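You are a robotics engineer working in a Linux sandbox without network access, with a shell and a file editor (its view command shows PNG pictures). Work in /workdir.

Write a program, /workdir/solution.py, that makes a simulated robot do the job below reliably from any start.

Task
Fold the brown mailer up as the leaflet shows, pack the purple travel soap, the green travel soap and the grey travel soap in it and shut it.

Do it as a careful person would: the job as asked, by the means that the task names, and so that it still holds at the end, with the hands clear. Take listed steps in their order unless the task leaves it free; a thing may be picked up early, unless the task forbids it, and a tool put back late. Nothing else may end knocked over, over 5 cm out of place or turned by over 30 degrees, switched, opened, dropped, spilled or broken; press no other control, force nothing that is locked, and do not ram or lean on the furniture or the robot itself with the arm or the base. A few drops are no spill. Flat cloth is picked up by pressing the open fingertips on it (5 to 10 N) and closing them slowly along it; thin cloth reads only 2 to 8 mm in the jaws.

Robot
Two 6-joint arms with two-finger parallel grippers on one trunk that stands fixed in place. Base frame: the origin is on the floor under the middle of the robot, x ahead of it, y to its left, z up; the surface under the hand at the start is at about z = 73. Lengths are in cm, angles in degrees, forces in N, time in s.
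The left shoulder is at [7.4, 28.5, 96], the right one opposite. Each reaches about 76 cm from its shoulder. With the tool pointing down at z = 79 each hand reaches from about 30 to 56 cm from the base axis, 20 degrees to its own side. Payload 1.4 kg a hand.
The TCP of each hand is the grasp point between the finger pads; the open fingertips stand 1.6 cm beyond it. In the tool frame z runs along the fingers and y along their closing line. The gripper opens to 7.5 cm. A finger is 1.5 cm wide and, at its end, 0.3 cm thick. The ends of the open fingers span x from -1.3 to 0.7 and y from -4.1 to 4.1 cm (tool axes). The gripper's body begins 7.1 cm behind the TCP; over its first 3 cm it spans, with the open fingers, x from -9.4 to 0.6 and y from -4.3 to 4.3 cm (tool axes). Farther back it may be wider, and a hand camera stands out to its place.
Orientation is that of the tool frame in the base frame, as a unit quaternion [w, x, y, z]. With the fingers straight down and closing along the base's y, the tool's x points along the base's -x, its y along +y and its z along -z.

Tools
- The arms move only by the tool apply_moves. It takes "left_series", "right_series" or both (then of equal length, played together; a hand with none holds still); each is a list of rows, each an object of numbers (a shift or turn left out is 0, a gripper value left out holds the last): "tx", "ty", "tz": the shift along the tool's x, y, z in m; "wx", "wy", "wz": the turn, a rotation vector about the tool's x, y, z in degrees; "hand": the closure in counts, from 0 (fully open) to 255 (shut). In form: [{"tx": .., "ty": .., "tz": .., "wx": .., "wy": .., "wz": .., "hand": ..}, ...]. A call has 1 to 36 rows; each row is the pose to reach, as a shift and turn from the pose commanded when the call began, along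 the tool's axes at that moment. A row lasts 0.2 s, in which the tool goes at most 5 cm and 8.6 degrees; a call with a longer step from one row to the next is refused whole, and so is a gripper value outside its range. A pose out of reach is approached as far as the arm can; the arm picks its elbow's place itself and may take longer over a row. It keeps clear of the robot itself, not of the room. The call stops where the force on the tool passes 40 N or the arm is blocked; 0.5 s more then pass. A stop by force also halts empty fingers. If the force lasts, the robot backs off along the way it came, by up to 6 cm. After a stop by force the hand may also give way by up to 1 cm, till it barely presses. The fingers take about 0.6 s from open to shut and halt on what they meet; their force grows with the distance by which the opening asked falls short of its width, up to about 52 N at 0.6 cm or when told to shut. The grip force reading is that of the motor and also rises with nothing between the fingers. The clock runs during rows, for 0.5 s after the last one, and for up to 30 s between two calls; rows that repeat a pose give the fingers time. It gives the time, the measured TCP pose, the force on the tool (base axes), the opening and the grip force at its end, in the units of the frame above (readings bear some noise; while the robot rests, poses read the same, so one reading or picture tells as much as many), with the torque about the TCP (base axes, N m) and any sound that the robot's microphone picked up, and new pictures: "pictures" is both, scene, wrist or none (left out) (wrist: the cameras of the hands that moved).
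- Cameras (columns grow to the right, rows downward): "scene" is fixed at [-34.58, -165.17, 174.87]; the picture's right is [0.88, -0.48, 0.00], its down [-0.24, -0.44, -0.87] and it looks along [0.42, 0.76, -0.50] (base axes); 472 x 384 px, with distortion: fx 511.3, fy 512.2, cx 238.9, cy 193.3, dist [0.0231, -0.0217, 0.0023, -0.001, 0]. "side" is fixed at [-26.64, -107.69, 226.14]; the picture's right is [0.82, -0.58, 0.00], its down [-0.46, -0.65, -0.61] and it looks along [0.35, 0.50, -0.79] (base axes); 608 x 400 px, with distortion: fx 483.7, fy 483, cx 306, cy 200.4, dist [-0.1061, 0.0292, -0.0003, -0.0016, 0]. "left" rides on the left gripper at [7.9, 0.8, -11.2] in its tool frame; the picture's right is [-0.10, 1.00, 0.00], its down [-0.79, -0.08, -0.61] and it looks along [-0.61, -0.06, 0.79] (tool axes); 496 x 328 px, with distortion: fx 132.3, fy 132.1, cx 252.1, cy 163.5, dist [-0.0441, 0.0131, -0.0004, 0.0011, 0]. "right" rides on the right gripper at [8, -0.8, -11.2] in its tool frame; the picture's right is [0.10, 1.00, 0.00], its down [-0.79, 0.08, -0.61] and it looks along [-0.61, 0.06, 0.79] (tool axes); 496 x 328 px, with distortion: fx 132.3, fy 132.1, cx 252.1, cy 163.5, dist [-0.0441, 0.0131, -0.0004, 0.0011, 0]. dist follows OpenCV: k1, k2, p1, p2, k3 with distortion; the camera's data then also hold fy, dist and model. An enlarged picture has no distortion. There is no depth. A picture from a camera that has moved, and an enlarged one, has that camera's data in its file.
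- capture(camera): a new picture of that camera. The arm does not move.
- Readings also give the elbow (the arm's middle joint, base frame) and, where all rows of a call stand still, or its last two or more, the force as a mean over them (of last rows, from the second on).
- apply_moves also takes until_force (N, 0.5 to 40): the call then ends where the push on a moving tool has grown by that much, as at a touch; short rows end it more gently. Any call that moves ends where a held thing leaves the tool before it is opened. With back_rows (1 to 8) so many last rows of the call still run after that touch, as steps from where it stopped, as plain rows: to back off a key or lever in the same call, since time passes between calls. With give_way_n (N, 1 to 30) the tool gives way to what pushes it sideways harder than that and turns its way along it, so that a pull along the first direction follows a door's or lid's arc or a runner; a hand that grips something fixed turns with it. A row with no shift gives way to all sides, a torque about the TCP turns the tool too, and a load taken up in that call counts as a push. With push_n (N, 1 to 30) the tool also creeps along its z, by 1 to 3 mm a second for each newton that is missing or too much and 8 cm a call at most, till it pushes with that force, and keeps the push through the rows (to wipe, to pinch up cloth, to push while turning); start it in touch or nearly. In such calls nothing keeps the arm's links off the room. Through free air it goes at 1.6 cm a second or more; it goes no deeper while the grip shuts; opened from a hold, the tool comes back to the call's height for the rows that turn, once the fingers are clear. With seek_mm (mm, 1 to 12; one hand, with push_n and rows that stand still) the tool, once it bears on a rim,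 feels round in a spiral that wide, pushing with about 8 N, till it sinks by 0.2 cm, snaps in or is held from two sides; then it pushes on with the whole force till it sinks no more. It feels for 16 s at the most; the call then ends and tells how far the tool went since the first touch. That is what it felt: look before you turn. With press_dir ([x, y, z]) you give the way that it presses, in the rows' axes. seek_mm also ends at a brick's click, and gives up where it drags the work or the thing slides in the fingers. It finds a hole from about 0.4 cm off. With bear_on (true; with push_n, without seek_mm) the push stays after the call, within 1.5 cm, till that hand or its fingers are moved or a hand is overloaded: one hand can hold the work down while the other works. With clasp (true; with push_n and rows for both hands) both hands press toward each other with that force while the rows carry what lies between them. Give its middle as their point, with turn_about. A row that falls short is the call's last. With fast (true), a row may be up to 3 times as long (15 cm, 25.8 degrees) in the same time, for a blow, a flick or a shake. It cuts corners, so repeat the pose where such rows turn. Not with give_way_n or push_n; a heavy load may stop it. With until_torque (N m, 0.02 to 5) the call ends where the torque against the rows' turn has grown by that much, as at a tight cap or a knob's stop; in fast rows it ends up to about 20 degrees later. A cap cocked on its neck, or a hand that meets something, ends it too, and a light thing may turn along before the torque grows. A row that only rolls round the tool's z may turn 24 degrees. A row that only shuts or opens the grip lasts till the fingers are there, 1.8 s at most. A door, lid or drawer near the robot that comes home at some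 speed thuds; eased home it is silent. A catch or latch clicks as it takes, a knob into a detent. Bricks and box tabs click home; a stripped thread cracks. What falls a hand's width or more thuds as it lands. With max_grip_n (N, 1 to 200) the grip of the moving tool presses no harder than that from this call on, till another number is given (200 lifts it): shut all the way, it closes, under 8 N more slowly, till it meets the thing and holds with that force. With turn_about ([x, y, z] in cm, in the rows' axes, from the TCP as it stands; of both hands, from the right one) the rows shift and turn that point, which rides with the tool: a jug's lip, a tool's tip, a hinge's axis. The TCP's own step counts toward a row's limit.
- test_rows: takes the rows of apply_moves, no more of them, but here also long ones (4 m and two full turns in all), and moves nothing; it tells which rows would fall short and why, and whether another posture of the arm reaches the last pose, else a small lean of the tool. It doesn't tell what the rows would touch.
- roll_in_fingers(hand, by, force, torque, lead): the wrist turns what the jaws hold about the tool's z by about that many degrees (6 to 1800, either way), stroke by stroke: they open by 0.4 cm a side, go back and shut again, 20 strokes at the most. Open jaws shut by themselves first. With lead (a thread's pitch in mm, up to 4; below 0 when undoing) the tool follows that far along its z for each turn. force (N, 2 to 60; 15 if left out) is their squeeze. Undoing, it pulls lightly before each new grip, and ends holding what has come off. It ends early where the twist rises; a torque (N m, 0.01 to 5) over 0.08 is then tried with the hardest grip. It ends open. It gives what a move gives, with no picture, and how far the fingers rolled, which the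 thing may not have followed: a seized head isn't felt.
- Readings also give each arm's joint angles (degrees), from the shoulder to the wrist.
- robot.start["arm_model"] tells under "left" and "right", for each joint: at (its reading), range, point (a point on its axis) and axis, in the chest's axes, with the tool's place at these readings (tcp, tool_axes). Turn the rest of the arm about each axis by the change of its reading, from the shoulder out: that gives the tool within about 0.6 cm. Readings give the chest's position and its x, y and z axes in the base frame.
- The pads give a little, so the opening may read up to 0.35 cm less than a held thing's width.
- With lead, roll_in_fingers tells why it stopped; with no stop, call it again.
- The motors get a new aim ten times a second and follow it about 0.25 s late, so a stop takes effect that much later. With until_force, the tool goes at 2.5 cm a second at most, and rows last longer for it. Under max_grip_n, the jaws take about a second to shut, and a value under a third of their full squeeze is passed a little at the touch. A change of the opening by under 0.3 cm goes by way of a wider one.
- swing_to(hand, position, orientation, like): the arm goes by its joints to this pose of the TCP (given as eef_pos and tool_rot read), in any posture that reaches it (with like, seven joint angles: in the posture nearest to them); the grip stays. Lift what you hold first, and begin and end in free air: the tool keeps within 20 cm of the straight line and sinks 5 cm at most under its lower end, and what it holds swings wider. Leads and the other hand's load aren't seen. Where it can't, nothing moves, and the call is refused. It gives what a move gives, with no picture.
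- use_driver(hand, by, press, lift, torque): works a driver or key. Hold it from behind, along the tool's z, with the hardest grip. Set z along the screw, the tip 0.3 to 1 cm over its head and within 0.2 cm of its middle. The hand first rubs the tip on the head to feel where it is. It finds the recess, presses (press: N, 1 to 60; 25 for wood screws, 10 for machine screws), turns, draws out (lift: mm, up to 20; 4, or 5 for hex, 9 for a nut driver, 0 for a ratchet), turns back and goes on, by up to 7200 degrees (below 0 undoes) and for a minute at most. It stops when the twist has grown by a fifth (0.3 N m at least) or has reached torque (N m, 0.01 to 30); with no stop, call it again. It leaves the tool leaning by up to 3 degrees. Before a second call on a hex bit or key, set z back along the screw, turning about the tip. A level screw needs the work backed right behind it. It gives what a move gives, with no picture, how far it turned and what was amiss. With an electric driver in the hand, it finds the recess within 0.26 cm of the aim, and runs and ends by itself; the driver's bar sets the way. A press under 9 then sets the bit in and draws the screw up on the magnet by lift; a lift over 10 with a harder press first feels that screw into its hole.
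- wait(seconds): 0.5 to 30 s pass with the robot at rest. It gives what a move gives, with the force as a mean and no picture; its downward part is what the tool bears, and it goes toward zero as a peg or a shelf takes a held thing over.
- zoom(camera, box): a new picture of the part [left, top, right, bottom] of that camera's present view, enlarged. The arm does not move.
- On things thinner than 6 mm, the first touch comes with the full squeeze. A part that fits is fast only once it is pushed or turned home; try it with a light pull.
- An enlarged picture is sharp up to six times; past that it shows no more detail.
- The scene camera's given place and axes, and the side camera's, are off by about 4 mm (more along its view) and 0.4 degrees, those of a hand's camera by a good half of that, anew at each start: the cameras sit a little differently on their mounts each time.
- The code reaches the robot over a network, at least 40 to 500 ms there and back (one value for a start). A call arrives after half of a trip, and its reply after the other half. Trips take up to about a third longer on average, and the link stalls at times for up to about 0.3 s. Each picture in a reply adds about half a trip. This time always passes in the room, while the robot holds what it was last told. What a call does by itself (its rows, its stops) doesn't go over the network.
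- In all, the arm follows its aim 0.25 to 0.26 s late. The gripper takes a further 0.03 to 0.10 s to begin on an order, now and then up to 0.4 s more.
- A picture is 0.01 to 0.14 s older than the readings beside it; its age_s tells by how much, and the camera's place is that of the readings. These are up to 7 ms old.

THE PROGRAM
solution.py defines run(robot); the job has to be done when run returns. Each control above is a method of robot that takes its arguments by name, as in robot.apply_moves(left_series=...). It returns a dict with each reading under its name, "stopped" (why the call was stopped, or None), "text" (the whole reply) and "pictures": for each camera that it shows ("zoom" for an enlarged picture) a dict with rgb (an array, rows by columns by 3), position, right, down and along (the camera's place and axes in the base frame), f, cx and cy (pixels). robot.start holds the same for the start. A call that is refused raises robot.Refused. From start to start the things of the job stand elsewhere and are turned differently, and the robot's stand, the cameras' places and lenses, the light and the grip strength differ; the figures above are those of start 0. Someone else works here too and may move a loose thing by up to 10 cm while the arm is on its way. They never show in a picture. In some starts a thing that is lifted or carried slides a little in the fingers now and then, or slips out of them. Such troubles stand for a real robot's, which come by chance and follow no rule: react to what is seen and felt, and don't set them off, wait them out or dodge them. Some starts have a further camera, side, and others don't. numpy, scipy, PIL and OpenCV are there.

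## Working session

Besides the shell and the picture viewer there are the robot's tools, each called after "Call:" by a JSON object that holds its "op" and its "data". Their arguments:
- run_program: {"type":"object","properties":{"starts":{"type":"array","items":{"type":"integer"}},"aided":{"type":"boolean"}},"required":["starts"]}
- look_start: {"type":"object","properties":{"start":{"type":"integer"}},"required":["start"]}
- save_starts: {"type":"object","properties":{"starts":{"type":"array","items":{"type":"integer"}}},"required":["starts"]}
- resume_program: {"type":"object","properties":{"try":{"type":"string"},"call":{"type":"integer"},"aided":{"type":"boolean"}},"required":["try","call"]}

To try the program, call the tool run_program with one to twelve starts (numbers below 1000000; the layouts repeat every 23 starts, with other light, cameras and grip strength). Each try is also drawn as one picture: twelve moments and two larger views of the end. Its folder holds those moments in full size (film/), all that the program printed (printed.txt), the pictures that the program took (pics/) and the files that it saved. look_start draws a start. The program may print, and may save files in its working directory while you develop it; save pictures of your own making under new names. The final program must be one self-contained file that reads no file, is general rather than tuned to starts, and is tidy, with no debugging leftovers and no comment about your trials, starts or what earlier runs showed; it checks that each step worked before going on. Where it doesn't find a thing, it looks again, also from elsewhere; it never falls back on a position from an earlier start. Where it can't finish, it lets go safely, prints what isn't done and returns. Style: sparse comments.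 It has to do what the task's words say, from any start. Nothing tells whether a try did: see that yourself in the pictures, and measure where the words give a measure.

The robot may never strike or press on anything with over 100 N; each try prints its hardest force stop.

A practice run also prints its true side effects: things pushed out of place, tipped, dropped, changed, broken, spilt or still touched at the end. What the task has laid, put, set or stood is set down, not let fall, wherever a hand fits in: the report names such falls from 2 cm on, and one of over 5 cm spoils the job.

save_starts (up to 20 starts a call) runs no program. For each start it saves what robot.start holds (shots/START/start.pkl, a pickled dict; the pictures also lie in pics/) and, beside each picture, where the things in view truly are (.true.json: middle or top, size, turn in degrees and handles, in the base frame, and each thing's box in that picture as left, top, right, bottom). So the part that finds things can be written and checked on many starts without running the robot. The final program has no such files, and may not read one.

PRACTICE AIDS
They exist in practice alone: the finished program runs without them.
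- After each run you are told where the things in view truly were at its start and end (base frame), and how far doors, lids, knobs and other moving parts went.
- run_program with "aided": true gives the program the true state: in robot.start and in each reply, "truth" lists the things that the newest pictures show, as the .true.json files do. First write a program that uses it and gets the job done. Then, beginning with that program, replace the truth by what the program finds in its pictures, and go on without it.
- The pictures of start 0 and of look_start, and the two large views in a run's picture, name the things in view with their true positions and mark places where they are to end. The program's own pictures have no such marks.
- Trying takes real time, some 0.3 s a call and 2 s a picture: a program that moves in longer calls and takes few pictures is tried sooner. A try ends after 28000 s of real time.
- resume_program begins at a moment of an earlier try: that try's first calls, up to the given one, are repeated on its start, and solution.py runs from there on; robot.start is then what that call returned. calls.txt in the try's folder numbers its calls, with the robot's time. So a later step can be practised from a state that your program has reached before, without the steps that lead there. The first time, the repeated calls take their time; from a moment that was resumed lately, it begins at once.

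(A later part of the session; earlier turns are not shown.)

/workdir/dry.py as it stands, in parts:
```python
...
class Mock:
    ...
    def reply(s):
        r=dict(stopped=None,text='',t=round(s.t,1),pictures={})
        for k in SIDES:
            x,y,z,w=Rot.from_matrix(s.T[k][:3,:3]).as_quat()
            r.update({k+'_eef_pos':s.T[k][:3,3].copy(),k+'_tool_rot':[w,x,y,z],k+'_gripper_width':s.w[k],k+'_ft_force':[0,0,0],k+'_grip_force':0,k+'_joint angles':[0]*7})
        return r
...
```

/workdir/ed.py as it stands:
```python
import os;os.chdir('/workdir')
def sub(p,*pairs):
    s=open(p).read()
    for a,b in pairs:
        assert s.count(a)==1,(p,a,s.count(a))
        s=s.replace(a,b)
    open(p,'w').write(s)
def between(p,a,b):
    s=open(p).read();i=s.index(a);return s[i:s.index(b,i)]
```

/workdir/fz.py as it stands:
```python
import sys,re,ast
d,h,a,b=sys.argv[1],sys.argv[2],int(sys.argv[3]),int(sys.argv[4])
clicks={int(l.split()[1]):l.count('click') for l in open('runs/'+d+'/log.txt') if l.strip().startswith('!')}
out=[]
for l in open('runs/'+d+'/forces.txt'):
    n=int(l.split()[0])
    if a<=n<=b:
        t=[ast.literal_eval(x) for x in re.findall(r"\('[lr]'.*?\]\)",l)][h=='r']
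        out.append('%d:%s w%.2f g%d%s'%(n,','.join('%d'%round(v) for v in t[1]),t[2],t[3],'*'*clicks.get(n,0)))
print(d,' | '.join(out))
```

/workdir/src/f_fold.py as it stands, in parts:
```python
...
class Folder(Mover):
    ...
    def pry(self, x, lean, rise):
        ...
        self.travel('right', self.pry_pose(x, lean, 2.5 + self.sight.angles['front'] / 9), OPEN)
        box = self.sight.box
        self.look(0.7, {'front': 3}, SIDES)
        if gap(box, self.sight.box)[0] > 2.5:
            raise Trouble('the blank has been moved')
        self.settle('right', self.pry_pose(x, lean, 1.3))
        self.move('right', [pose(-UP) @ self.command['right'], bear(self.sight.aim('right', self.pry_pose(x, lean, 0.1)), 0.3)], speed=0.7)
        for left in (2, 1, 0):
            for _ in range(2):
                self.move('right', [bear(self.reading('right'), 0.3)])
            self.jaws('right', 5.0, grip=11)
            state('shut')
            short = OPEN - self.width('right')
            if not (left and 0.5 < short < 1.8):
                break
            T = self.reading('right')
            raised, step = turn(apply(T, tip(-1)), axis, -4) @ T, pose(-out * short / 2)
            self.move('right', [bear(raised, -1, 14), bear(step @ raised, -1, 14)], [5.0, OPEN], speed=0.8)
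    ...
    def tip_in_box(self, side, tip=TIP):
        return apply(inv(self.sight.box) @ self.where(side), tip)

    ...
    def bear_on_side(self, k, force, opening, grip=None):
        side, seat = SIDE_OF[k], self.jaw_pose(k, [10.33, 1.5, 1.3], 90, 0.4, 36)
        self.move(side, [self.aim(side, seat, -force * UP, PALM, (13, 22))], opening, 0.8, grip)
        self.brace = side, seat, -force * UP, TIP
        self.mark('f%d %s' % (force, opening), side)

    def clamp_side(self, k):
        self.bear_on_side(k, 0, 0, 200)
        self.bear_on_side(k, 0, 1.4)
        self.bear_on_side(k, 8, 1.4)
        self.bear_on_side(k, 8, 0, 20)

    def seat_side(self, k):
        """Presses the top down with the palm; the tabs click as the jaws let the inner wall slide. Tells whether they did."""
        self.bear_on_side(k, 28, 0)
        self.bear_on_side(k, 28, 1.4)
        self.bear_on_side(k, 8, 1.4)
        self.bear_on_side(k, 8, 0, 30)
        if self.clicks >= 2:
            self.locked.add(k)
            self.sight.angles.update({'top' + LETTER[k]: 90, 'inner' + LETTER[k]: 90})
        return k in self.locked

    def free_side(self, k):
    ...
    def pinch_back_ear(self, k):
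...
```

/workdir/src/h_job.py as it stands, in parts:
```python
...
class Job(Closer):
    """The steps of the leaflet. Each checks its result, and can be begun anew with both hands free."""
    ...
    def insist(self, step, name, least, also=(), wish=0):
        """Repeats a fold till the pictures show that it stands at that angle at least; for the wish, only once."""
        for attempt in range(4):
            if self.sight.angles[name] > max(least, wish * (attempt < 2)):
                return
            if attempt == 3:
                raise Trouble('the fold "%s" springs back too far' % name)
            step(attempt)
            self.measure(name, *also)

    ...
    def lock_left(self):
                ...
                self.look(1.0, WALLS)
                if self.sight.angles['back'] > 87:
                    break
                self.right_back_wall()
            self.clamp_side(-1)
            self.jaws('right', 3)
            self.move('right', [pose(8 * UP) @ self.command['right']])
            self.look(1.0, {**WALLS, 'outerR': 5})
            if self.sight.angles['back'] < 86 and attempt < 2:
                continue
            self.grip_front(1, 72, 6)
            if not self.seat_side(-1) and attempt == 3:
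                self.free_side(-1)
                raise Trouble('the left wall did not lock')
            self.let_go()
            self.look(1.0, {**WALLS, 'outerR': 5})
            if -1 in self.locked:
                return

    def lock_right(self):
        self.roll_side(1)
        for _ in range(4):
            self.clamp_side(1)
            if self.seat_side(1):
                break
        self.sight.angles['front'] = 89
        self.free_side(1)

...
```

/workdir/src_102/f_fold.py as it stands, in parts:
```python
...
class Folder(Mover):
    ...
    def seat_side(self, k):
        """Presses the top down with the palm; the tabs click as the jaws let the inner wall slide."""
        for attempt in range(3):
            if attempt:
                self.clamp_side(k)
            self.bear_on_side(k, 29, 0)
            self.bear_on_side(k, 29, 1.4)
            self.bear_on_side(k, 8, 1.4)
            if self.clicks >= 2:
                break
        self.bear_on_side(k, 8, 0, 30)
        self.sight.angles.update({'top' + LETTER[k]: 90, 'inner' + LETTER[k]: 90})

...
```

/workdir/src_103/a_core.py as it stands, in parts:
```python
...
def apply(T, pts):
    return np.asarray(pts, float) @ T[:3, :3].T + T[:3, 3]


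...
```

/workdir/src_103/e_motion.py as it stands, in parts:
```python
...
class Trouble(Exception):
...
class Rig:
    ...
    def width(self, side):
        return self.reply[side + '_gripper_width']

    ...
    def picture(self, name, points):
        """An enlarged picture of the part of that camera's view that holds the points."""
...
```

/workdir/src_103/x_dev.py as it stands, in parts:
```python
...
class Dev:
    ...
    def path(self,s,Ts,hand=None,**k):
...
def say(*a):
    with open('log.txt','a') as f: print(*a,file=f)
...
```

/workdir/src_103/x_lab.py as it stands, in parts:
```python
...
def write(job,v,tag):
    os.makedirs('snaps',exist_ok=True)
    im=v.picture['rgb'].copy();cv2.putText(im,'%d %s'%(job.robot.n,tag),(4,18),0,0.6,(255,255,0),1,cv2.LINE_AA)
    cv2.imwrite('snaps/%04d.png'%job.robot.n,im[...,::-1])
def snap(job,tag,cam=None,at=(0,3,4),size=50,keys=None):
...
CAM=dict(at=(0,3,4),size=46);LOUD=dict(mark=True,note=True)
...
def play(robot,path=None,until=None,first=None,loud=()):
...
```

```bash
cd /workdir; awk '$1>=372 && $1<=382' runs/104_start65/forces.txt | sed -E "s/\('r'.*//" | cut -c1-120; for s in 48 50 51 53 54 56 57 59 60 61; do n=$(grep "next lock_sides" runs/103_start$s/log.txt | awk '{print $4}'); python3 fz.py 103_start$s l $((n+20)) $((n+50)) | sed -E 's/[0-9]+://g' | tr '|' '\n' | grep -E ",2[0-9] w" | head -2 | tr '\n' ' '; echo $s; done
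cat > solution.py <<'E'
import sys
sys.path.insert(0,'/workdir/src')
from x_lab import *
def seat_side(self,k):
    side=SIDE_OF[k]
    def st(t): say('ST',t,self.width(side),self.reply[side+'_grip_force'],self.reply[side+'_ft_force'],self.clicks);snap(self,t,keys=['topL','topR','back','front'],**CAM)
    self.bear_on_side(k, 28, 0);st('28')
    for g in (12,7,4,2):
        self.bear_on_side(k, 28, 0, g);st('g%d'%g)
    self.bear_on_side(k, 28, 1.4);st('open')
    self.bear_on_side(k, 8, 1.4)
    self.bear_on_side(k, 8, 0, 30);st('end')
    if self.clicks >= 2:
        self.locked.add(k)
        self.sight.angles.update({'top' + LETTER[k]: 90, 'inner' + LETTER[k]: 90})
    else: LOUD['stop']=True;raise Trouble('no')
    return k in self.locked
Job.seat_side=seat_side
def run(robot):
    play(robot,'104_start66/lock_sides',until='pack_soaps')
E
```

```text
372 apply_moves 762.3 ('l', [0.2, 1.1, 1.1], 7.49, 0.1, [-24, 40, 0, 103, 24, 94, 32]) 
373 apply_moves 764.6 ('l', [-1.8, -1.4, 0.6], 4.98, 19.8, [-24, 40, 0, 104, 23, 94, 32]) 
374 apply_moves 765.9 ('l', [0.0, 0.0, -2.7], 4.98, 19.0, [-24, 37, 0, 103, 28, 94, 32]) 
375 apply_moves 773.0 ('l', [0.2, -1.2, -1.5], 4.98, 19.5, [18, 34, 0, 107, 33, 80, -74]) 
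376 apply_moves 778.6 ('l', [0.2, 0.5, -1.8], 4.98, 19.3, [42, 48, 0, 65, 57, 81, -51]) 
377 apply_moves 779.7 ('l', [0.3, 0.6, 0.1], 4.98, 19.4, [42, 48, 0, 65, 57, 81, -51]) 
378 apply_moves 782.0 ('l', [1.0, -0.6, 1.0], 4.98, 20.1, [42, 56, 0, 72, 39, 81, -50]) 
379 apply_moves 783.3 ('l', [0.1, -0.6, 0.3], 5.78, 0.1, [42, 55, 0, 73, 39, 81, -51]) 
380 apply_moves 784.9 ('l', [-2.1, 1.7, -0.8], 5.78, 0.0, [42, 48, 0, 66, 56, 81, -51]) 
381 apply_moves 786.5 ('l', [0.1, 0.7, -1.6], 0.0, 38.5, [42, 48, 0, 65, 57, 81, -51]) 
382 apply_moves 793.8 ('l', [1.4, -0.2, -0.4], 0.0, 39.2, [-2, 62, 0, 59, 11, 89, 1]) 
 5,2,23 w0.87 g31   3,2,25 w1.38 g0  48
 -6,-1,27 w0.88 g19   -2,-2,27 w1.38 g0**  50
 -2,1,28 w0.86 g35   -2,0,27 w1.36 g0  51
 -1,0,26 w0.87 g23   -1,-3,24 w1.37 g0**  53
 -2,0,26 w0.89 g22   -1,0,26 w1.39 g0**  54
 4,2,25 w0.88 g36   3,1,24 w1.35 g0**  56
 0,1,25 w0.87 g23   1,1,25 w1.39 g0**  57
 4,1,23 w0.92 g18   4,-1,22 w1.39 g0**  59
 -5,0,27 w0.87 g22   -2,-2,26 w1.36 g0**  60
 2,0,25 w0.88 g22   2,-1,25 w1.36 g0**  61
```

Call:
{"op": "resume_program", "data": {"try": "104_start66", "call": 312, "aided": true}}

```text
start 66: the program ran to its end; ended at 615 s after 47 calls; force stops 0; side effects: parcel front is still touched; parcel left side is still touched; parcel left inner is still touched; parcel left roll is still touched; picture: runs/105_start66/film.png
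truly, at the start (base frame, cm): brown mailer middle [37.2, 8.3, 73.1], turned -112.0 degrees; travel soap middle [33.3, 41.9, 73.9], turned -38.0 degrees; brown mailer inside top [37.5, 8.2, 73.3], turned -112.0 degrees; travel soap middle [54.0, 49.4, 73.9], turned 132.0 degrees; travel soap middle [40.3, -29.1, 73.9], turned 109.0 degrees; brown mailer right front ear middle [24.2, 0.2, 73.1], turned to -0.0 degrees (shut 90.0, open 0.0); brown mailer right outer wall middle [31.8, -4.6, 73.1], turned to -0.0 degrees (shut 90.0, open 0.0); brown mailer right wall top middle [30.3, -8.3, 73.1], turned to 0.0 degrees (shut 90.0, open 0.0); brown mailer right inner wall middle [28.8, -11.9, 73.1], turned to 0.0 degrees (shut 90.0, open 0.0); brown mailer front wall middle [28.8, 11.7, 73.1], turned to -0.0 degrees (shut 90.0, open 0.0); brown mailer right back ear middle [40.7, -6.5, 73.1], turned to 0.0 degrees (shut 90.0, open 0.0); brown mailer back wall middle [45.5, 4.9, 73.1], turned to -0.0 degrees (shut 90.0, open 0.0); brown mailer left front ear middle [33.6, 23.2, 73.1], turned to -0.0 degrees (shut 90.0, open 0.0); brown mailer right lid wing middle [49.2, -9.5, 73.1], turned to 0.0 degrees (shut 90.0, open 0.0); brown mailer left outer wall middle [42.5, 21.3, 73.1], turned to -0.0 degrees (shut 90.0, open 0.0); brown mailer left wall top middle [44.0, 25.0, 73.1], turned to 0.0 degrees (shut 90.0, open 0.0)
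truly, at the end (base frame, cm): brown mailer middle [41.8, -0.7, 73.1], turned -91.0 degrees; travel soap middle [33.2, 46.8, 73.9], turned -38.0 degrees; brown mailer inside top [42.2, -0.7, 73.3], turned -91.0 degrees; travel soap middle [54.0, 49.4, 73.9], turned 132.0 degrees; travel soap middle [40.6, -46.5, 73.9], turned 109.0 degrees; brown mailer left outer wall middle [42.0, 9.6, 76.8], turned to 90.3 degrees (shut 90.0, open 0.0); brown mailer left inner wall middle [42.0, 9.0, 77.1], turned to 110.1 degrees (shut 90.0, open 0.0); brown mailer left back ear middle [45.2, 9.3, 76.8], turned to 89.9 degrees (shut 90.0, open 0.0); brown mailer left front ear middle [39.0, 9.4, 76.7], turned to 89.8 degrees (shut 90.0, open 0.0); brown mailer left wall top middle [42.0, 9.3, 80.6], turned to 70.0 degrees (shut 90.0, open 0.0); brown mailer right front ear middle [38.7, -10.8, 76.7], turned to 85.3 degrees (shut 90.0, open 0.0); brown mailer front wall middle [36.4, -0.6, 76.8], turned to 89.7 degrees (shut 90.0, open 0.0); brown mailer right outer wall middle [41.6, -13.9, 75.4], turned to 37.3 degrees (shut 90.0, open 0.0); brown mailer right back ear middle [45.0, -11.0, 76.8], turned to 82.6 degrees (shut 90.0, open 0.0); brown mailer back wall middle [47.5, -0.8, 76.8], turned to 85.9 degrees (shut 90.0, open 0.0); brown mailer left lid wing middle [49.1, 11.1, 85.5], turned to -1.0 degrees (shut 90.0, open 0.0)
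truly, parts that move: brown mailer right front ear turns from 90 (shut) to 0 (open) degrees: -0 at the start, -12.3 to 150 on the way, 85.3 at the end; brown mailer right outer wall turns from 90 (shut) to 0 (open) degrees: -0 at the start, -0 to 88.1 on the way, 37.3 at the end; brown mailer right wall top turns from 90 (shut) to 0 (open) degrees: 0 at the start, -0.1 to 7.3 on the way, 0.5 at the end; brown mailer right inner wall turns from 90 (shut) to 0 (open) degrees: 0 at the start, -0.1 to 6.7 on the way, 0.2 at the end; brown mailer front wall turns from 90 (shut) to 0 (open) degrees: -0 at the start, -0 to 141.1 on the way, 89.7 at the end; brown mailer right back ear turns from 90 (shut) to 0 (open) degrees: 0 at the start, -6.6 to 144.9 on the way, 82.6 at the end; brown mailer back wall turns from 90 (shut) to 0 (open) degrees: -0 at the start, -0.5 to 138.3 on the way, 85.9 at the end; brown mailer left front ear turns from 90 (shut) to 0 (open) degrees: -0 at the start, -12.3 to 166.8 on the way, 89.8 at the end
```

```bash
cd /workdir; grep -E "^ST|^#|look" runs/105_start66/log.txt | sed -E 's/\(\[.*0\) //' | cut -c1-150
```

```text
  look 317 [40.4 -0.3] -92 true 0.78 front 78/79 back 89/88
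  look 326 [40.8 -1.1] -91 true 0.84 front 80/? back 90/? ear_bR 84/91 topL 80/68
  look 335 [40.8 -1.1] -91 true 0.83 front 82/? back 91/? topL 80/66 innerL 100/114
ST 28 0.84 34.3 [-1.8, 0.5, 26.5] 0
# 345 28 {'topL': 66, 'front': 89, 'back': 90}
ST g12 0.84 34.6 [-1.5, 0.7, 26.7] 0
# 347 g12 {'topL': 66, 'front': 89, 'back': 90}
ST g7 0.84 34.1 [-1.0, 1.0, 26.2] 0
# 349 g7 {'topL': 66, 'front': 89, 'back': 90}
ST g4 0.84 34.7 [-1.2, 0.2, 26.9] 0
# 351 g4 {'topL': 66, 'front': 90, 'back': 90}
ST g2 0.84 34.5 [-1.7, 1.0, 25.8] 0
# 353 g2 {'topL': 67, 'front': 90, 'back': 90}
ST open 1.4 1.7 [-0.3, 0.0, 26.0] 0
# 355 open {'topL': 70, 'front': 90, 'back': 90}
ST end 0.87 27.5 [-0.2, 1.4, 10.3] 0
# 358 end {'topL': 70, 'front': 90, 'back': 86}
# 359 trouble {'outerL': 90, 'innerL': 110, 'ear_bL': 90, 'ear_fL': 90, 'topL': 70, 'ear_fR': 85, 'front': 90, 'outerR': 37, 'ear_bR': 83, 'back': 86}
```

```bash
cd /workdir; cat > solution.py <<'E'
import sys
sys.path.insert(0,'/workdir/src')
from x_lab import *
def seat_side(self,k):
    side=SIDE_OF[k]
    def st(t):
        r=self.robot;r.truth={};self.picture('scene',apply(self.sight.box,np.array([[k*10,-5,0],[k*10,5,8],[0,5,0],[k*12,0,8]])));T=dict(r.truth)
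        self.picture('right' if k<0 else 'left',apply(self.sight.box,np.array([[k*10,-5,0],[k*10,5,8],[0,5,0],[k*12,0,8]])));T.update(r.truth)
        L=LETTER[k]
        say('ST',t,self.width(side),self.reply[side+'_grip_force'],self.reply[side+'_ft_force'],self.clicks,[T.get(n) for n in ('outer'+L,'top'+L,'inner'+L,'back','front')],self.tip_in_box(side).round(2))
    st('pre')
    self.bear_on_side(k, 28, 0);st('28')
    for i in range(3):
        self.bear_on_side(k, 28, 1.4);st('open')
        self.bear_on_side(k, 28, 0, 200);st('shut')
    self.bear_on_side(k, 28, 1.4);st('open')
    self.bear_on_side(k, 8, 1.4);st('8')
    self.bear_on_side(k, 8, 0, 30);st('end')
    if self.clicks >= 2:
        self.locked.add(k)
        self.sight.angles.update({'top' + LETTER[k]: 90, 'inner' + LETTER[k]: 90})
    else: LOUD['stop']=True;raise Trouble('no')
    return k in self.locked
Job.seat_side=seat_side
def run(robot):
    play(robot,'104_start66/lock_sides',until='pack_soaps')
E
grep -n "def true_angles" -A12 src/x_dev.py
```

```text
45:def true_angles(r):
46-    return {SHORT[t['name'][13:]]:t['now'] for t in r.get('truth',[]) if 'now' in t}
47-def true_base(r):
48-    m=[t for t in r.get('truth',[]) if t['name']=='brown mailer']
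49-    return m and (m[0]['centre'],m[0]['yaw'],m[0]['tilt'])
```

Call:
{"op": "resume_program", "data": {"try": "104_start66", "call": 312, "aided": true}}

```text
start 66: the program ran to its end; ended at 672 s after 111 calls; force stops 0; side effects: none; picture: runs/106_start66/film.png
truly, at the start (base frame, cm): brown mailer middle [37.2, 8.3, 73.1], turned -112.0 degrees; travel soap middle [33.3, 41.9, 73.9], turned -38.0 degrees; brown mailer inside top [37.5, 8.2, 73.3], turned -112.0 degrees; travel soap middle [54.0, 49.4, 73.9], turned 132.0 degrees; travel soap middle [40.3, -29.1, 73.9], turned 109.0 degrees; brown mailer right front ear middle [24.2, 0.2, 73.1], turned to -0.0 degrees (shut 90.0, open 0.0); brown mailer right outer wall middle [31.8, -4.6, 73.1], turned to -0.0 degrees (shut 90.0, open 0.0); brown mailer right wall top middle [30.3, -8.3, 73.1], turned to 0.0 degrees (shut 90.0, open 0.0); brown mailer right inner wall middle [28.8, -11.9, 73.1], turned to 0.0 degrees (shut 90.0, open 0.0); brown mailer front wall middle [28.8, 11.7, 73.1], turned to -0.0 degrees (shut 90.0, open 0.0); brown mailer right back ear middle [40.7, -6.5, 73.1], turned to 0.0 degrees (shut 90.0, open 0.0); brown mailer back wall middle [45.5, 4.9, 73.1], turned to -0.0 degrees (shut 90.0, open 0.0); brown mailer left front ear middle [33.6, 23.2, 73.1], turned to -0.0 degrees (shut 90.0, open 0.0); brown mailer right lid wing middle [49.2, -9.5, 73.1], turned to 0.0 degrees (shut 90.0, open 0.0); brown mailer left outer wall middle [42.5, 21.3, 73.1], turned to -0.0 degrees (shut 90.0, open 0.0); brown mailer left wall top middle [44.0, 25.0, 73.1], turned to 0.0 degrees (shut 90.0, open 0.0)
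truly, at the end (base frame, cm): brown mailer middle [41.0, -0.7, 73.1], turned -86.0 degrees; travel soap middle [33.2, 46.8, 73.9], turned -38.0 degrees; travel soap middle [54.0, 49.4, 73.9], turned 132.0 degrees; travel soap middle [40.6, -46.5, 73.9], turned 109.0 degrees; brown mailer left wall top middle [40.4, 9.3, 80.5], turned to 90.3 degrees (shut 90.0, open 0.0); brown mailer left lid wing middle [47.0, 11.6, 85.5], turned to -1.3 degrees (shut 90.0, open 0.0); brown mailer left inner wall middle [40.4, 8.9, 76.9], turned to 89.1 degrees (shut 90.0, open 0.0); brown mailer left outer wall middle [40.4, 9.6, 76.8], turned to 89.6 degrees (shut 90.0, open 0.0); brown mailer left front ear middle [37.4, 9.1, 76.7], turned to 89.5 degrees (shut 90.0, open 0.0); brown mailer left back ear middle [43.6, 9.5, 76.8], turned to 89.5 degrees (shut 90.0, open 0.0); brown mailer lid middle [47.7, -0.3, 85.6], turned to -8.0 degrees (shut 90.0, open 0.0); brown mailer front wall middle [35.7, -1.0, 76.8], turned to 90.0 degrees (shut 90.0, open 0.0); brown mailer back wall middle [46.6, -0.4, 76.8], turned to 87.3 degrees (shut 90.0, open 0.0); brown mailer tuck flap middle [49.4, -0.2, 94.0], turned to -1.0 degrees (shut 90.0, open 0.0); brown mailer right wall top middle [41.7, -10.7, 80.4], turned to 92.0 degrees (shut 90.0, open 0.0); brown mailer right inner wall middle [41.6, -10.3, 76.8], turned to 87.4 degrees (shut 90.0, open 0.0)
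truly, parts that move: brown mailer right front ear turns from 90 (shut) to 0 (open) degrees: -0 at the start, -0 to 90 on the way, 89.5 at the end; brown mailer right outer wall turns from 90 (shut) to 0 (open) degrees: -0 at the start, -0 to 90.3 on the way, 89.6 at the end; brown mailer right wall top turns from 90 (shut) to 0 (open) degrees: 0 at the start, 0 to 92.5 on the way, 92 at the end; brown mailer right inner wall turns from 90 (shut) to 0 (open) degrees: 0 at the start, 0 to 110.3 on the way, 87.4 at the end; brown mailer front wall turns from 90 (shut) to 0 (open) degrees: -0 at the start, -0 to 90.2 on the way, 90 at the end; brown mailer right back ear turns from 90 (shut) to 0 (open) degrees: 0 at the start, 0 to 97.2 on the way, 89.5 at the end; brown mailer back wall turns from 90 (shut) to 0 (open) degrees: -0 at the start, -0 to 89.3 on the way, 87.3 at the end; brown mailer left front ear turns from 90 (shut) to 0 (open) degrees: -0 at the start, -0 to 95.3 on the way, 89.5 at the end
```

```bash
cd /workdir; grep -E "^ST|^#|look" runs/106_start66/log.txt | sed -E 's/\(\[.*0\) //' | cut -c1-150
```

```text
  look 317 [40.5 -0.3] -92 true 0.78 front 78/79 back 90/89
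  look 324 [40.4 -1.3] -89 true 0.83 front 79/? back 90/? ear_bR 84/92 topL 80/68
  look 333 [40.3 -1.5] -89 true 0.86 front 81/? back 90/89 topL 80/66 innerL 100/114
ST pre 0.87 33.7 [0.3, -0.3, 8.0] 0 [89.9, 77.1, 103.2, 88.3, 89.9] [-10.14   2.7    1.88]
ST 28 0.87 33.5 [-0.3, 1.2, 24.5] 0 [90.1, 77.3, 102.9, 88.3, 90.0] [-10.27   2.09   1.37]
ST open 1.36 0.1 [1.7, 0.0, 23.4] 2 [89.6, 90.6, 89.7, 88.2, 90.0] [-10.12   2.04   1.18]
ST shut 0.87 56.0 [1.9, 2.9, 24.5] 2 [90.3, 90.9, 89.6, 88.2, 90.0] [-10.3    2.03   1.18]
ST open 1.36 0.1 [2.2, 0.9, 24.4] 2 [90.1, 90.9, 88.6, 88.2, 90.2] [-10.15   2.05   1.23]
ST shut 0.84 55.9 [1.5, 0.7, 24.2] 2 [90.3, 91.4, 89.1, 88.2, 90.1] [-10.3    2.03   1.21]
ST open 1.46 0.2 [1.8, 0.3, 23.6] 2 [89.7, 91.1, 88.4, 88.2, 90.1] [-10.18   1.97   1.18]
ST shut 0.84 55.8 [2.6, 1.2, 23.6] 2 [90.3, 91.5, 88.9, 88.2, 90.1] [-10.3    1.98   1.19]
ST open 1.36 1.1 [1.3, 0.4, 25.7] 2 [89.7, 91.3, 88.1, 88.2, 90.1] [-10.27   1.98   1.2 ]
ST 8 1.36 0.1 [2.2, 0.8, 7.1] 2 [89.6, 91.3, 88.1, 88.2, 90.1] [-10.     2.51   1.7 ]
ST end 0.87 36.3 [0.4, 1.7, 7.6] 2 [90.3, 91.5, 88.9, 88.2, 90.1] [-10.08   2.48   1.68]
  look 375 [40.3 -1.3] -88 true 0.82 front 90/90 back 89/88
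ST pre 0.9 21.6 [0.3, 0.1, 9.5] 0 [89.9, 71.8, 108.4, 87.4, None] [9.89 1.72 1.67]
ST 28 0.9 21.7 [1.2, 1.8, 23.2] 0 [89.9, 73.6, 106.6, 87.4, None] [9.99 1.05 0.97]
ST open 1.36 0.1 [1.5, 3.2, 22.5] 2 [89.6, 89.8, 89.6, 87.4, None] [9.85 0.98 0.79]
ST shut 0.87 55.7 [0.6, 0.3, 22.5] 2 [90.2, 90.6, 89.9, 87.4, None] [10.03  0.97  0.79]
ST open 1.33 0.0 [1.1, 1.8, 21.9] 2 [89.6, 90.8, 88.6, 87.4, None] [10.11  0.91  0.79]
ST shut 0.84 55.7 [0.3, -0.1, 22.0] 2 [90.3, 91.8, 88.6, 87.4, None] [10.12  0.9   0.79]
ST open 1.43 0.0 [1.9, 2.6, 22.3] 2 [89.6, 91.6, 87.8, 87.3, None] [10.21  0.84  0.76]
ST shut 0.84 56.0 [0.6, -0.8, 24.3] 2 [90.3, 92.2, 88.2, 87.3, None] [10.29  0.84  0.74]
ST open 1.43 0.0 [0.8, 2.7, 23.7] 2 [89.6, 92.0, 87.4, 87.3, None] [10.32  0.73  0.73]
ST 8 1.46 0.0 [-0.8, -0.5, 5.9] 2 [89.6, 92.0, 87.4, 87.3, None] [10.21  1.45  1.44]
ST end 0.9 29.2 [-0.5, -1.8, 9.8] 2 [90.3, 92.5, 87.9, 87.3, None] [10.26  1.4   1.4 ]
  look 419 [40.  -1.1] -87 true 0.94 front 87/90 back 88/87 outerR 89/? outerL 89/90
# 423 lock_sides {}
```

```bash
cd /workdir; python3 - <<'E'
s=open('solution.py').read()
s=s.replace("Job.seat_side=seat_side","""def clamp_side(self,k):
    self.bear_on_side(k, 0, 0, 200)
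Job.clamp_side=clamp_side
Job.seat_side=seat_side""").replace("for i in range(3):","for i in range(2):")
open('solution.py','w').write(s)
E
```

```text
(no output)
```

Call:
{"op": "resume_program", "data": {"try": "104_start66", "call": 312, "aided": true}}

```text
start 66: the program ran to its end; ended at 669 s after 100 calls; force stops 2, the hardest at 40 N; side effects: none; picture: runs/107_start66/film.png
truly, at the start (base frame, cm): brown mailer middle [37.2, 8.3, 73.1], turned -112.0 degrees; travel soap middle [33.3, 41.9, 73.9], turned -38.0 degrees; brown mailer inside top [37.5, 8.2, 73.3], turned -112.0 degrees; travel soap middle [54.0, 49.4, 73.9], turned 132.0 degrees; travel soap middle [40.3, -29.1, 73.9], turned 109.0 degrees; brown mailer right front ear middle [24.2, 0.2, 73.1], turned to -0.0 degrees (shut 90.0, open 0.0); brown mailer right outer wall middle [31.8, -4.6, 73.1], turned to -0.0 degrees (shut 90.0, open 0.0); brown mailer right wall top middle [30.3, -8.3, 73.1], turned to 0.0 degrees (shut 90.0, open 0.0); brown mailer right inner wall middle [28.8, -11.9, 73.1], turned to 0.0 degrees (shut 90.0, open 0.0); brown mailer front wall middle [28.8, 11.7, 73.1], turned to -0.0 degrees (shut 90.0, open 0.0); brown mailer right back ear middle [40.7, -6.5, 73.1], turned to 0.0 degrees (shut 90.0, open 0.0); brown mailer back wall middle [45.5, 4.9, 73.1], turned to -0.0 degrees (shut 90.0, open 0.0); brown mailer left front ear middle [33.6, 23.2, 73.1], turned to -0.0 degrees (shut 90.0, open 0.0); brown mailer right lid wing middle [49.2, -9.5, 73.1], turned to 0.0 degrees (shut 90.0, open 0.0); brown mailer left outer wall middle [42.5, 21.3, 73.1], turned to -0.0 degrees (shut 90.0, open 0.0); brown mailer left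 wall top middle [44.0, 25.0, 73.1], turned to 0.0 degrees (shut 90.0, open 0.0)
truly, at the end (base frame, cm): brown mailer middle [40.8, -0.8, 73.1], turned -88.0 degrees; travel soap middle [33.2, 46.8, 73.9], turned -38.0 degrees; travel soap middle [54.0, 49.4, 73.9], turned 132.0 degrees; travel soap middle [40.6, -46.5, 73.9], turned 109.0 degrees; brown mailer left wall top middle [40.4, 9.3, 80.5], turned to 86.4 degrees (shut 90.0, open 0.0); brown mailer left inner wall middle [40.4, 8.9, 76.9], turned to 93.1 degrees (shut 90.0, open 0.0); brown mailer left outer wall middle [40.4, 9.6, 76.8], turned to 89.6 degrees (shut 90.0, open 0.0); brown mailer left front ear middle [37.3, 9.1, 76.7], turned to 89.5 degrees (shut 90.0, open 0.0); brown mailer left lid wing middle [47.9, 11.4, 85.4], turned to -1.3 degrees (shut 90.0, open 0.0); brown mailer left back ear middle [43.8, 9.4, 76.9], turned to 89.4 degrees (shut 90.0, open 0.0); brown mailer lid middle [48.3, -0.5, 85.5], turned to -8.5 degrees (shut 90.0, open 0.0); brown mailer front wall middle [35.2, -1.0, 76.8], turned to 88.0 degrees (shut 90.0, open 0.0); brown mailer back wall middle [46.6, -0.5, 76.8], turned to 83.8 degrees (shut 90.0, open 0.0); brown mailer tuck flap middle [50.5, -0.4, 93.7], turned to -1.0 degrees (shut 90.0, open 0.0); brown mailer right wall top middle [41.1, -10.8, 80.5], turned to 89.9 degrees (shut 90.0, open 0.0); brown mailer right inner wall middle [41.1, -10.4, 76.9], turned to 89.6 degrees (shut 90.0, open 0.0)
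truly, parts that move: brown mailer right front ear turns from 90 (shut) to 0 (open) degrees: -0 at the start, -0 to 90 on the way, 89.5 at the end; brown mailer right outer wall turns from 90 (shut) to 0 (open) degrees: -0 at the start, -0 to 90.3 on the way, 89.6 at the end; brown mailer right wall top turns from 90 (shut) to 0 (open) degrees: 0 at the start, 0 to 90.7 on the way, 89.9 at the end; brown mailer right inner wall turns from 90 (shut) to 0 (open) degrees: 0 at the start, 0 to 110.4 on the way, 89.6 at the end; brown mailer front wall turns from 90 (shut) to 0 (open) degrees: -0 at the start, -0 to 89.6 on the way, 88 at the end; brown mailer right back ear turns from 90 (shut) to 0 (open) degrees: 0 at the start, 0 to 97.2 on the way, 89.4 at the end; brown mailer back wall turns from 90 (shut) to 0 (open) degrees: -0 at the start, -0 to 89.3 on the way, 83.8 at the end; brown mailer left front ear turns from 90 (shut) to 0 (open) degrees: -0 at the start, -0 to 95.3 on the way, 89.5 at the end
```

```bash
cd /workdir; grep -E "^ST|^#|look" runs/107_start66/log.txt | sed -E 's/\(\[.*0\) //' | cut -c1-120
```

```text
  look 317 [40.5 -0.3] -92 true 0.78 front 78/79 back 90/89
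  look 324 [40.4 -1.3] -89 true 0.83 front 79/? back 90/? ear_bR 84/92 topL 80/68
  look 330 [40.3 -1.4] -89 true 0.84 front 83/? back 90/89 topL 80/69 innerL 100/111
ST pre 0.84 56.0 [0.2, 2.7, 4.9] 0 [90.0, 69.0, 111.1, 89.2, 89.3] [-10.12   3.34   2.98]
ST 28 0.84 56.4 [-3.5, 1.5, 26.9] 0 [90.2, 69.0, 111.0, 89.1, 89.4] [-10.49   2.57   1.92]
ST open 1.46 3.5 [2.2, 1.4, 25.8] 0 [90.0, 70.5, 104.4, 81.1, 89.6] [-10.16   1.8    0.95]
ST shut 0.84 46.4 [0.7, 1.9, 25.6] 0 [90.0, 74.7, 105.6, 81.4, 89.2] [-10.42   1.73   0.86]
ST open 1.36 0.1 [2.3, -0.3, 25.4] 0 [90.0, 78.8, 100.6, 82.0, 89.5] [-10.32   1.73   0.84]
ST shut 0.84 56.2 [2.5, 1.5, 25.2] 2 [90.1, 80.7, 99.7, 82.4, 89.5] [-10.43   1.69   0.83]
ST open 1.36 0.1 [2.7, 0.0, 25.1] 2 [90.1, 84.5, 95.5, 82.7, 89.5] [-10.25   1.69   0.86]
ST 8 1.36 0.0 [1.4, 1.5, 9.2] 2 [89.8, 85.7, 94.3, 83.1, 89.5] [-10.02   2.43   1.63]
ST end 0.9 27.3 [0.9, 1.8, 8.3] 2 [89.9, 86.8, 93.5, 83.3, 89.5] [-10.14   2.39   1.62]
  look 367 [40.5 -1.3] -88 true 0.85 front 90/90 back 84/83
ST pre 0.84 56.1 [-4.7, -2.3, 10.8] 0 [90.0, 69.8, 110.3, 83.6, None] [10.18  1.98  2.64]
ST 28 0.84 56.3 [-4.7, 0.7, 27.2] 0 [90.0, 69.7, 110.4, 83.6, None] [10.21  0.97  1.42]
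ST open 1.49 4.8 [-1.9, 0.3, 26.6] 0 [89.7, 71.4, 103.3, 83.5, None] [10.01  0.42  0.43]
ST shut 0.87 45.6 [-0.2, 0.4, 27.0] 0 [90.1, 74.4, 105.8, 83.5, None] [10.23  0.47  0.43]
ST open 1.36 0.1 [1.9, 1.7, 26.9] 2 [89.6, 90.3, 89.6, 83.6, None] [10.26  0.38  0.22]
ST shut 0.84 56.3 [1.5, 0.5, 27.1] 2 [90.0, 90.5, 90.0, 83.7, None] [10.23  0.34  0.23]
ST open 1.43 0.0 [1.4, 2.3, 26.4] 2 [89.6, 90.7, 89.3, 83.8, None] [10.13  0.36  0.21]
ST 8 1.46 0.1 [-1.5, -0.6, 14.6] 2 [89.6, 90.3, 89.3, 83.8, None] [10.05  1.33  1.31]
ST end 0.9 26.7 [-3.3, -1.2, 15.0] 2 [90.1, 90.2, 90.2, 83.8, None] [10.18  1.3   1.29]
  look 408 [39.7 -1.1] -88 true 0.95 front 87/88 back 85/84 outerR 88/? outerL 89/90
# 412 lock_sides {}
```

```bash
cd /workdir; grep "!" runs/107_start66/log.txt | cut -c1-130; python3 fz.py 107_start66 r 368 378; python3 - <<'E'
from ed import *
f='src/f_fold.py'
sub(f,(between(f,'    def seat_side','        self.bear_on_side(k, 8, 1.4)\n        self.bear_on_side(k, 8, 0, 30)'),'''    def seat_side(self, k):
        """The palm presses the top down while the jaws work the inner wall to and fro, till the tabs have found
        their slots, have clicked and are well home. Tells whether they clicked."""
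        home = 0
        for _ in range(8):
            self.bear_on_side(k, 28, 0, 200)
            self.bear_on_side(k, 28, 1.4)
            home += self.clicks >= 2
            if home == 3:
                break
'''))
sub('src/h_job.py',("if self.sight.angles['back'] < 86 and attempt < 2:","if self.sight.angles['back'] < 86 and not attempt:"),
 ("        for attempt in range(4):\n            self.pinch_back_ear(1)","        for attempt in range(3):\n            self.pinch_back_ear(1)"),
 ("if not self.seat_side(-1) and attempt == 3:","if not self.seat_side(-1) and attempt == 2:"),
 ("        for _ in range(4):\n            self.clamp_side(1)","        for _ in range(2):\n            self.clamp_side(1)"))
E
grep -n "def seat_side" -A19 src/f_fold.py; cat build.py
```

```text
   ! 344 apply_moves stopped in row 1 (left hand): the force on the tool passed its limit at 40 N (the readings are from after the
   ! 354 apply_moves heard: click, click
   ! 382 apply_moves stopped in row 1 (right hand): the force on the tool passed its limit at 40 N (the readings are from after th
   ! 389 apply_moves heard: click, click
107_start66 371:0,0,0 w0.00 g40 | 372:0,-1,1 w0.00 g40 | 373:0,-4,-1 w6.04 g0 | 374:1,1,2 w4.19 g0 | 375:-4,-2,12 w1.77 g11 | 376:-5,-2,11 w0.84 g56
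275:    def seat_side(self, k):
276-        """The palm presses the top down while the jaws work the inner wall to and fro, till the tabs have found
277-        their slots, have clicked and are well home. Tells whether they clicked."""
278-        home = 0
279-        for _ in range(8):
280-            self.bear_on_side(k, 28, 0, 200)
281-            self.bear_on_side(k, 28, 1.4)
282-            home += self.clicks >= 2
283-            if home == 3:
284-                break
285-        self.bear_on_side(k, 8, 1.4)
286-        self.bear_on_side(k, 8, 0, 30)
287-        if self.clicks >= 2:
288-            self.locked.add(k)
289-            self.sight.angles.update({'top' + LETTER[k]: 90, 'inner' + LETTER[k]: 90})
290-        return k in self.locked
291-
292-    def free_side(self, k):
293-        side = SIDE_OF[k]
294-        self.bear_on_side(k, 0, 2.4 if k in self.locked else 4.5)
import re,ast,sys
parts=['a_core','b_model','c_shape','d_sight','d_table','e_motion','e_slide','f_fold','g_lid','h_job']
doc='''"""Folds the mailer, packs the three soaps in it and shuts it.

Lengths are in cm, angles in degrees, forces in N. The mailer is tracked by fitting the edges of a folding
model to the pictures; the same fit learns how far the soft arms and the cameras are from their readings.
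"""
'''
out=doc
for i,p in enumerate(parts):
    s=open('src/%s.py'%p).read()
    s=re.sub(r'^from [a-h]_\w+ import \*\n+','',s)
    s=re.sub(r'\n    def (mark|note)\(self, \*a\):\n        pass\n','',s)
    s=re.sub(r'^ *self\.(mark|note|closeup)\(.*\n','',s,flags=re.M)
    s=re.sub(r'        def state\(tag\):\n\n','',s)
    s=re.sub(r'^ *state\(.*\n','',s,flags=re.M)
    out+=('\n\n' if i else '')+s.strip('\n')+'\n'
ast.parse(out)
open(sys.argv[1] if len(sys.argv)>1 else 'final.py','w').write(out)
print(out.count('\n'),'lines')
```

```bash
cd /workdir; python3 - <<'E'
from ed import *
sub('src/f_fold.py',('''        for _ in range(8):
            self.bear_on_side(k, 28, 0, 200)
''','''        for stroke in range(8):
            self.bear_on_side(k, 28, 0, 200 if stroke else None)
'''))
E
python3 build.py; cat > lint.py <<'E'
import ast,sys,collections
src=open(sys.argv[1]).read();t=ast.parse(src)
loads=collections.Counter();attrs=collections.Counter()
for n in ast.walk(t):
    if isinstance(n,ast.Name) and isinstance(n.ctx,ast.Load): loads[n.id]+=1
    if isinstance(n,ast.Attribute) and isinstance(n.ctx,ast.Load): attrs[n.attr]+=1
strs={n.value for n in ast.walk(t) if isinstance(n,ast.Constant) and isinstance(n.value,str)}
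for n in t.body:
    names=[a.asname or a.name for a in n.names] if isinstance(n,(ast.Import,ast.ImportFrom)) else [n.name] if isinstance(n,(ast.FunctionDef,ast.ClassDef)) else [x.id for tg in getattr(n,'targets',[]) for x in ast.walk(tg) if isinstance(x,ast.Name)]
    for x in names:
        if not loads[x] and x!='run': print('unused global',x,n.lineno)
    if isinstance(n,ast.ClassDef):
        for m in n.body:
            if isinstance(m,ast.FunctionDef) and not attrs[m.name] and m.name not in strs and m.name[0]!='_': print('unused method',m.name,m.lineno)
for n in ast.walk(t):
    if isinstance(n,ast.Attribute) and isinstance(n.ctx,ast.Store) and not attrs[n.attr]: print('unused attr',n.attr,n.lineno)
    if isinstance(n,ast.FunctionDef):
        L={x.id for x in ast.walk(n) if isinstance(x,ast.Name) and isinstance(x.ctx,ast.Load)}
        S={x.id for x in ast.walk(n) if isinstance(x,ast.Name) and isinstance(x.ctx,ast.Store)}|{a.arg for a in n.args.args}|{x.name for x in ast.walk(n) if isinstance(x,ast.FunctionDef) and x is not n}
        u=S-L-{'_','self'}
        if u: print('unused local',n.name,u,n.lineno)
        nd=len(n.args.defaults)
        for i,a in enumerate(n.args.args[len(n.args.args)-nd:] if nd else []):
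            pos=len(n.args.args)-nd+i-(n.args.args[0].arg=='self')
            calls=[c for c in ast.walk(t) if isinstance(c,ast.Call) and (getattr(c.func,'attr',None)==n.name or getattr(c.func,'id',None)==n.name)]
            if calls and not any(len(c.args)>pos or any(isinstance(x,ast.Starred) for x in c.args) or any(k.arg in (a.arg,None) for k in c.keywords) for c in calls): print('default never given',n.name,a.arg,n.lineno)
print('longest',max(map(len,src.split('\n'))))
E
python3 lint.py final.py; grep -n "#" final.py | cut -c1-160; grep -n "print\|open(" final.py
```

```text
2004 lines
unused method exerted 166
unused method tip_in_box 1303
default never given build_edges step 319
default never given build_patches step 340
default never given shows border 426
default never given fit angles 538
default never given bend limit 1318
default never given fold_ear peak 1383
unused local raise_side {'side'} 1428
unused attr found 565
longest 156
181:# The blank in its own frame: x to the right, y towards the lid, z up from the table.
309:# Ranges of log(red / green), log(blue / green) and log(green), each less that of the table.
252:def footprints(frames):
1034:            self.table, self.stands = chart_table([v for v in views if v.name in SIDES], footprints(self.sight.frames()))
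1115:        fixed = footprints(self.sight.frames()) + self.stands
1168:                covered += footprints(self.sight.frames(blend(box, end, u)))
1984:        print('%s: %s' % (name.replace('_', ' '), trouble))
2002:        print('Not done:', ', '.join(todo).replace('_', ' '))
2004:        print('The mailer is folded, packed and shut.')
```

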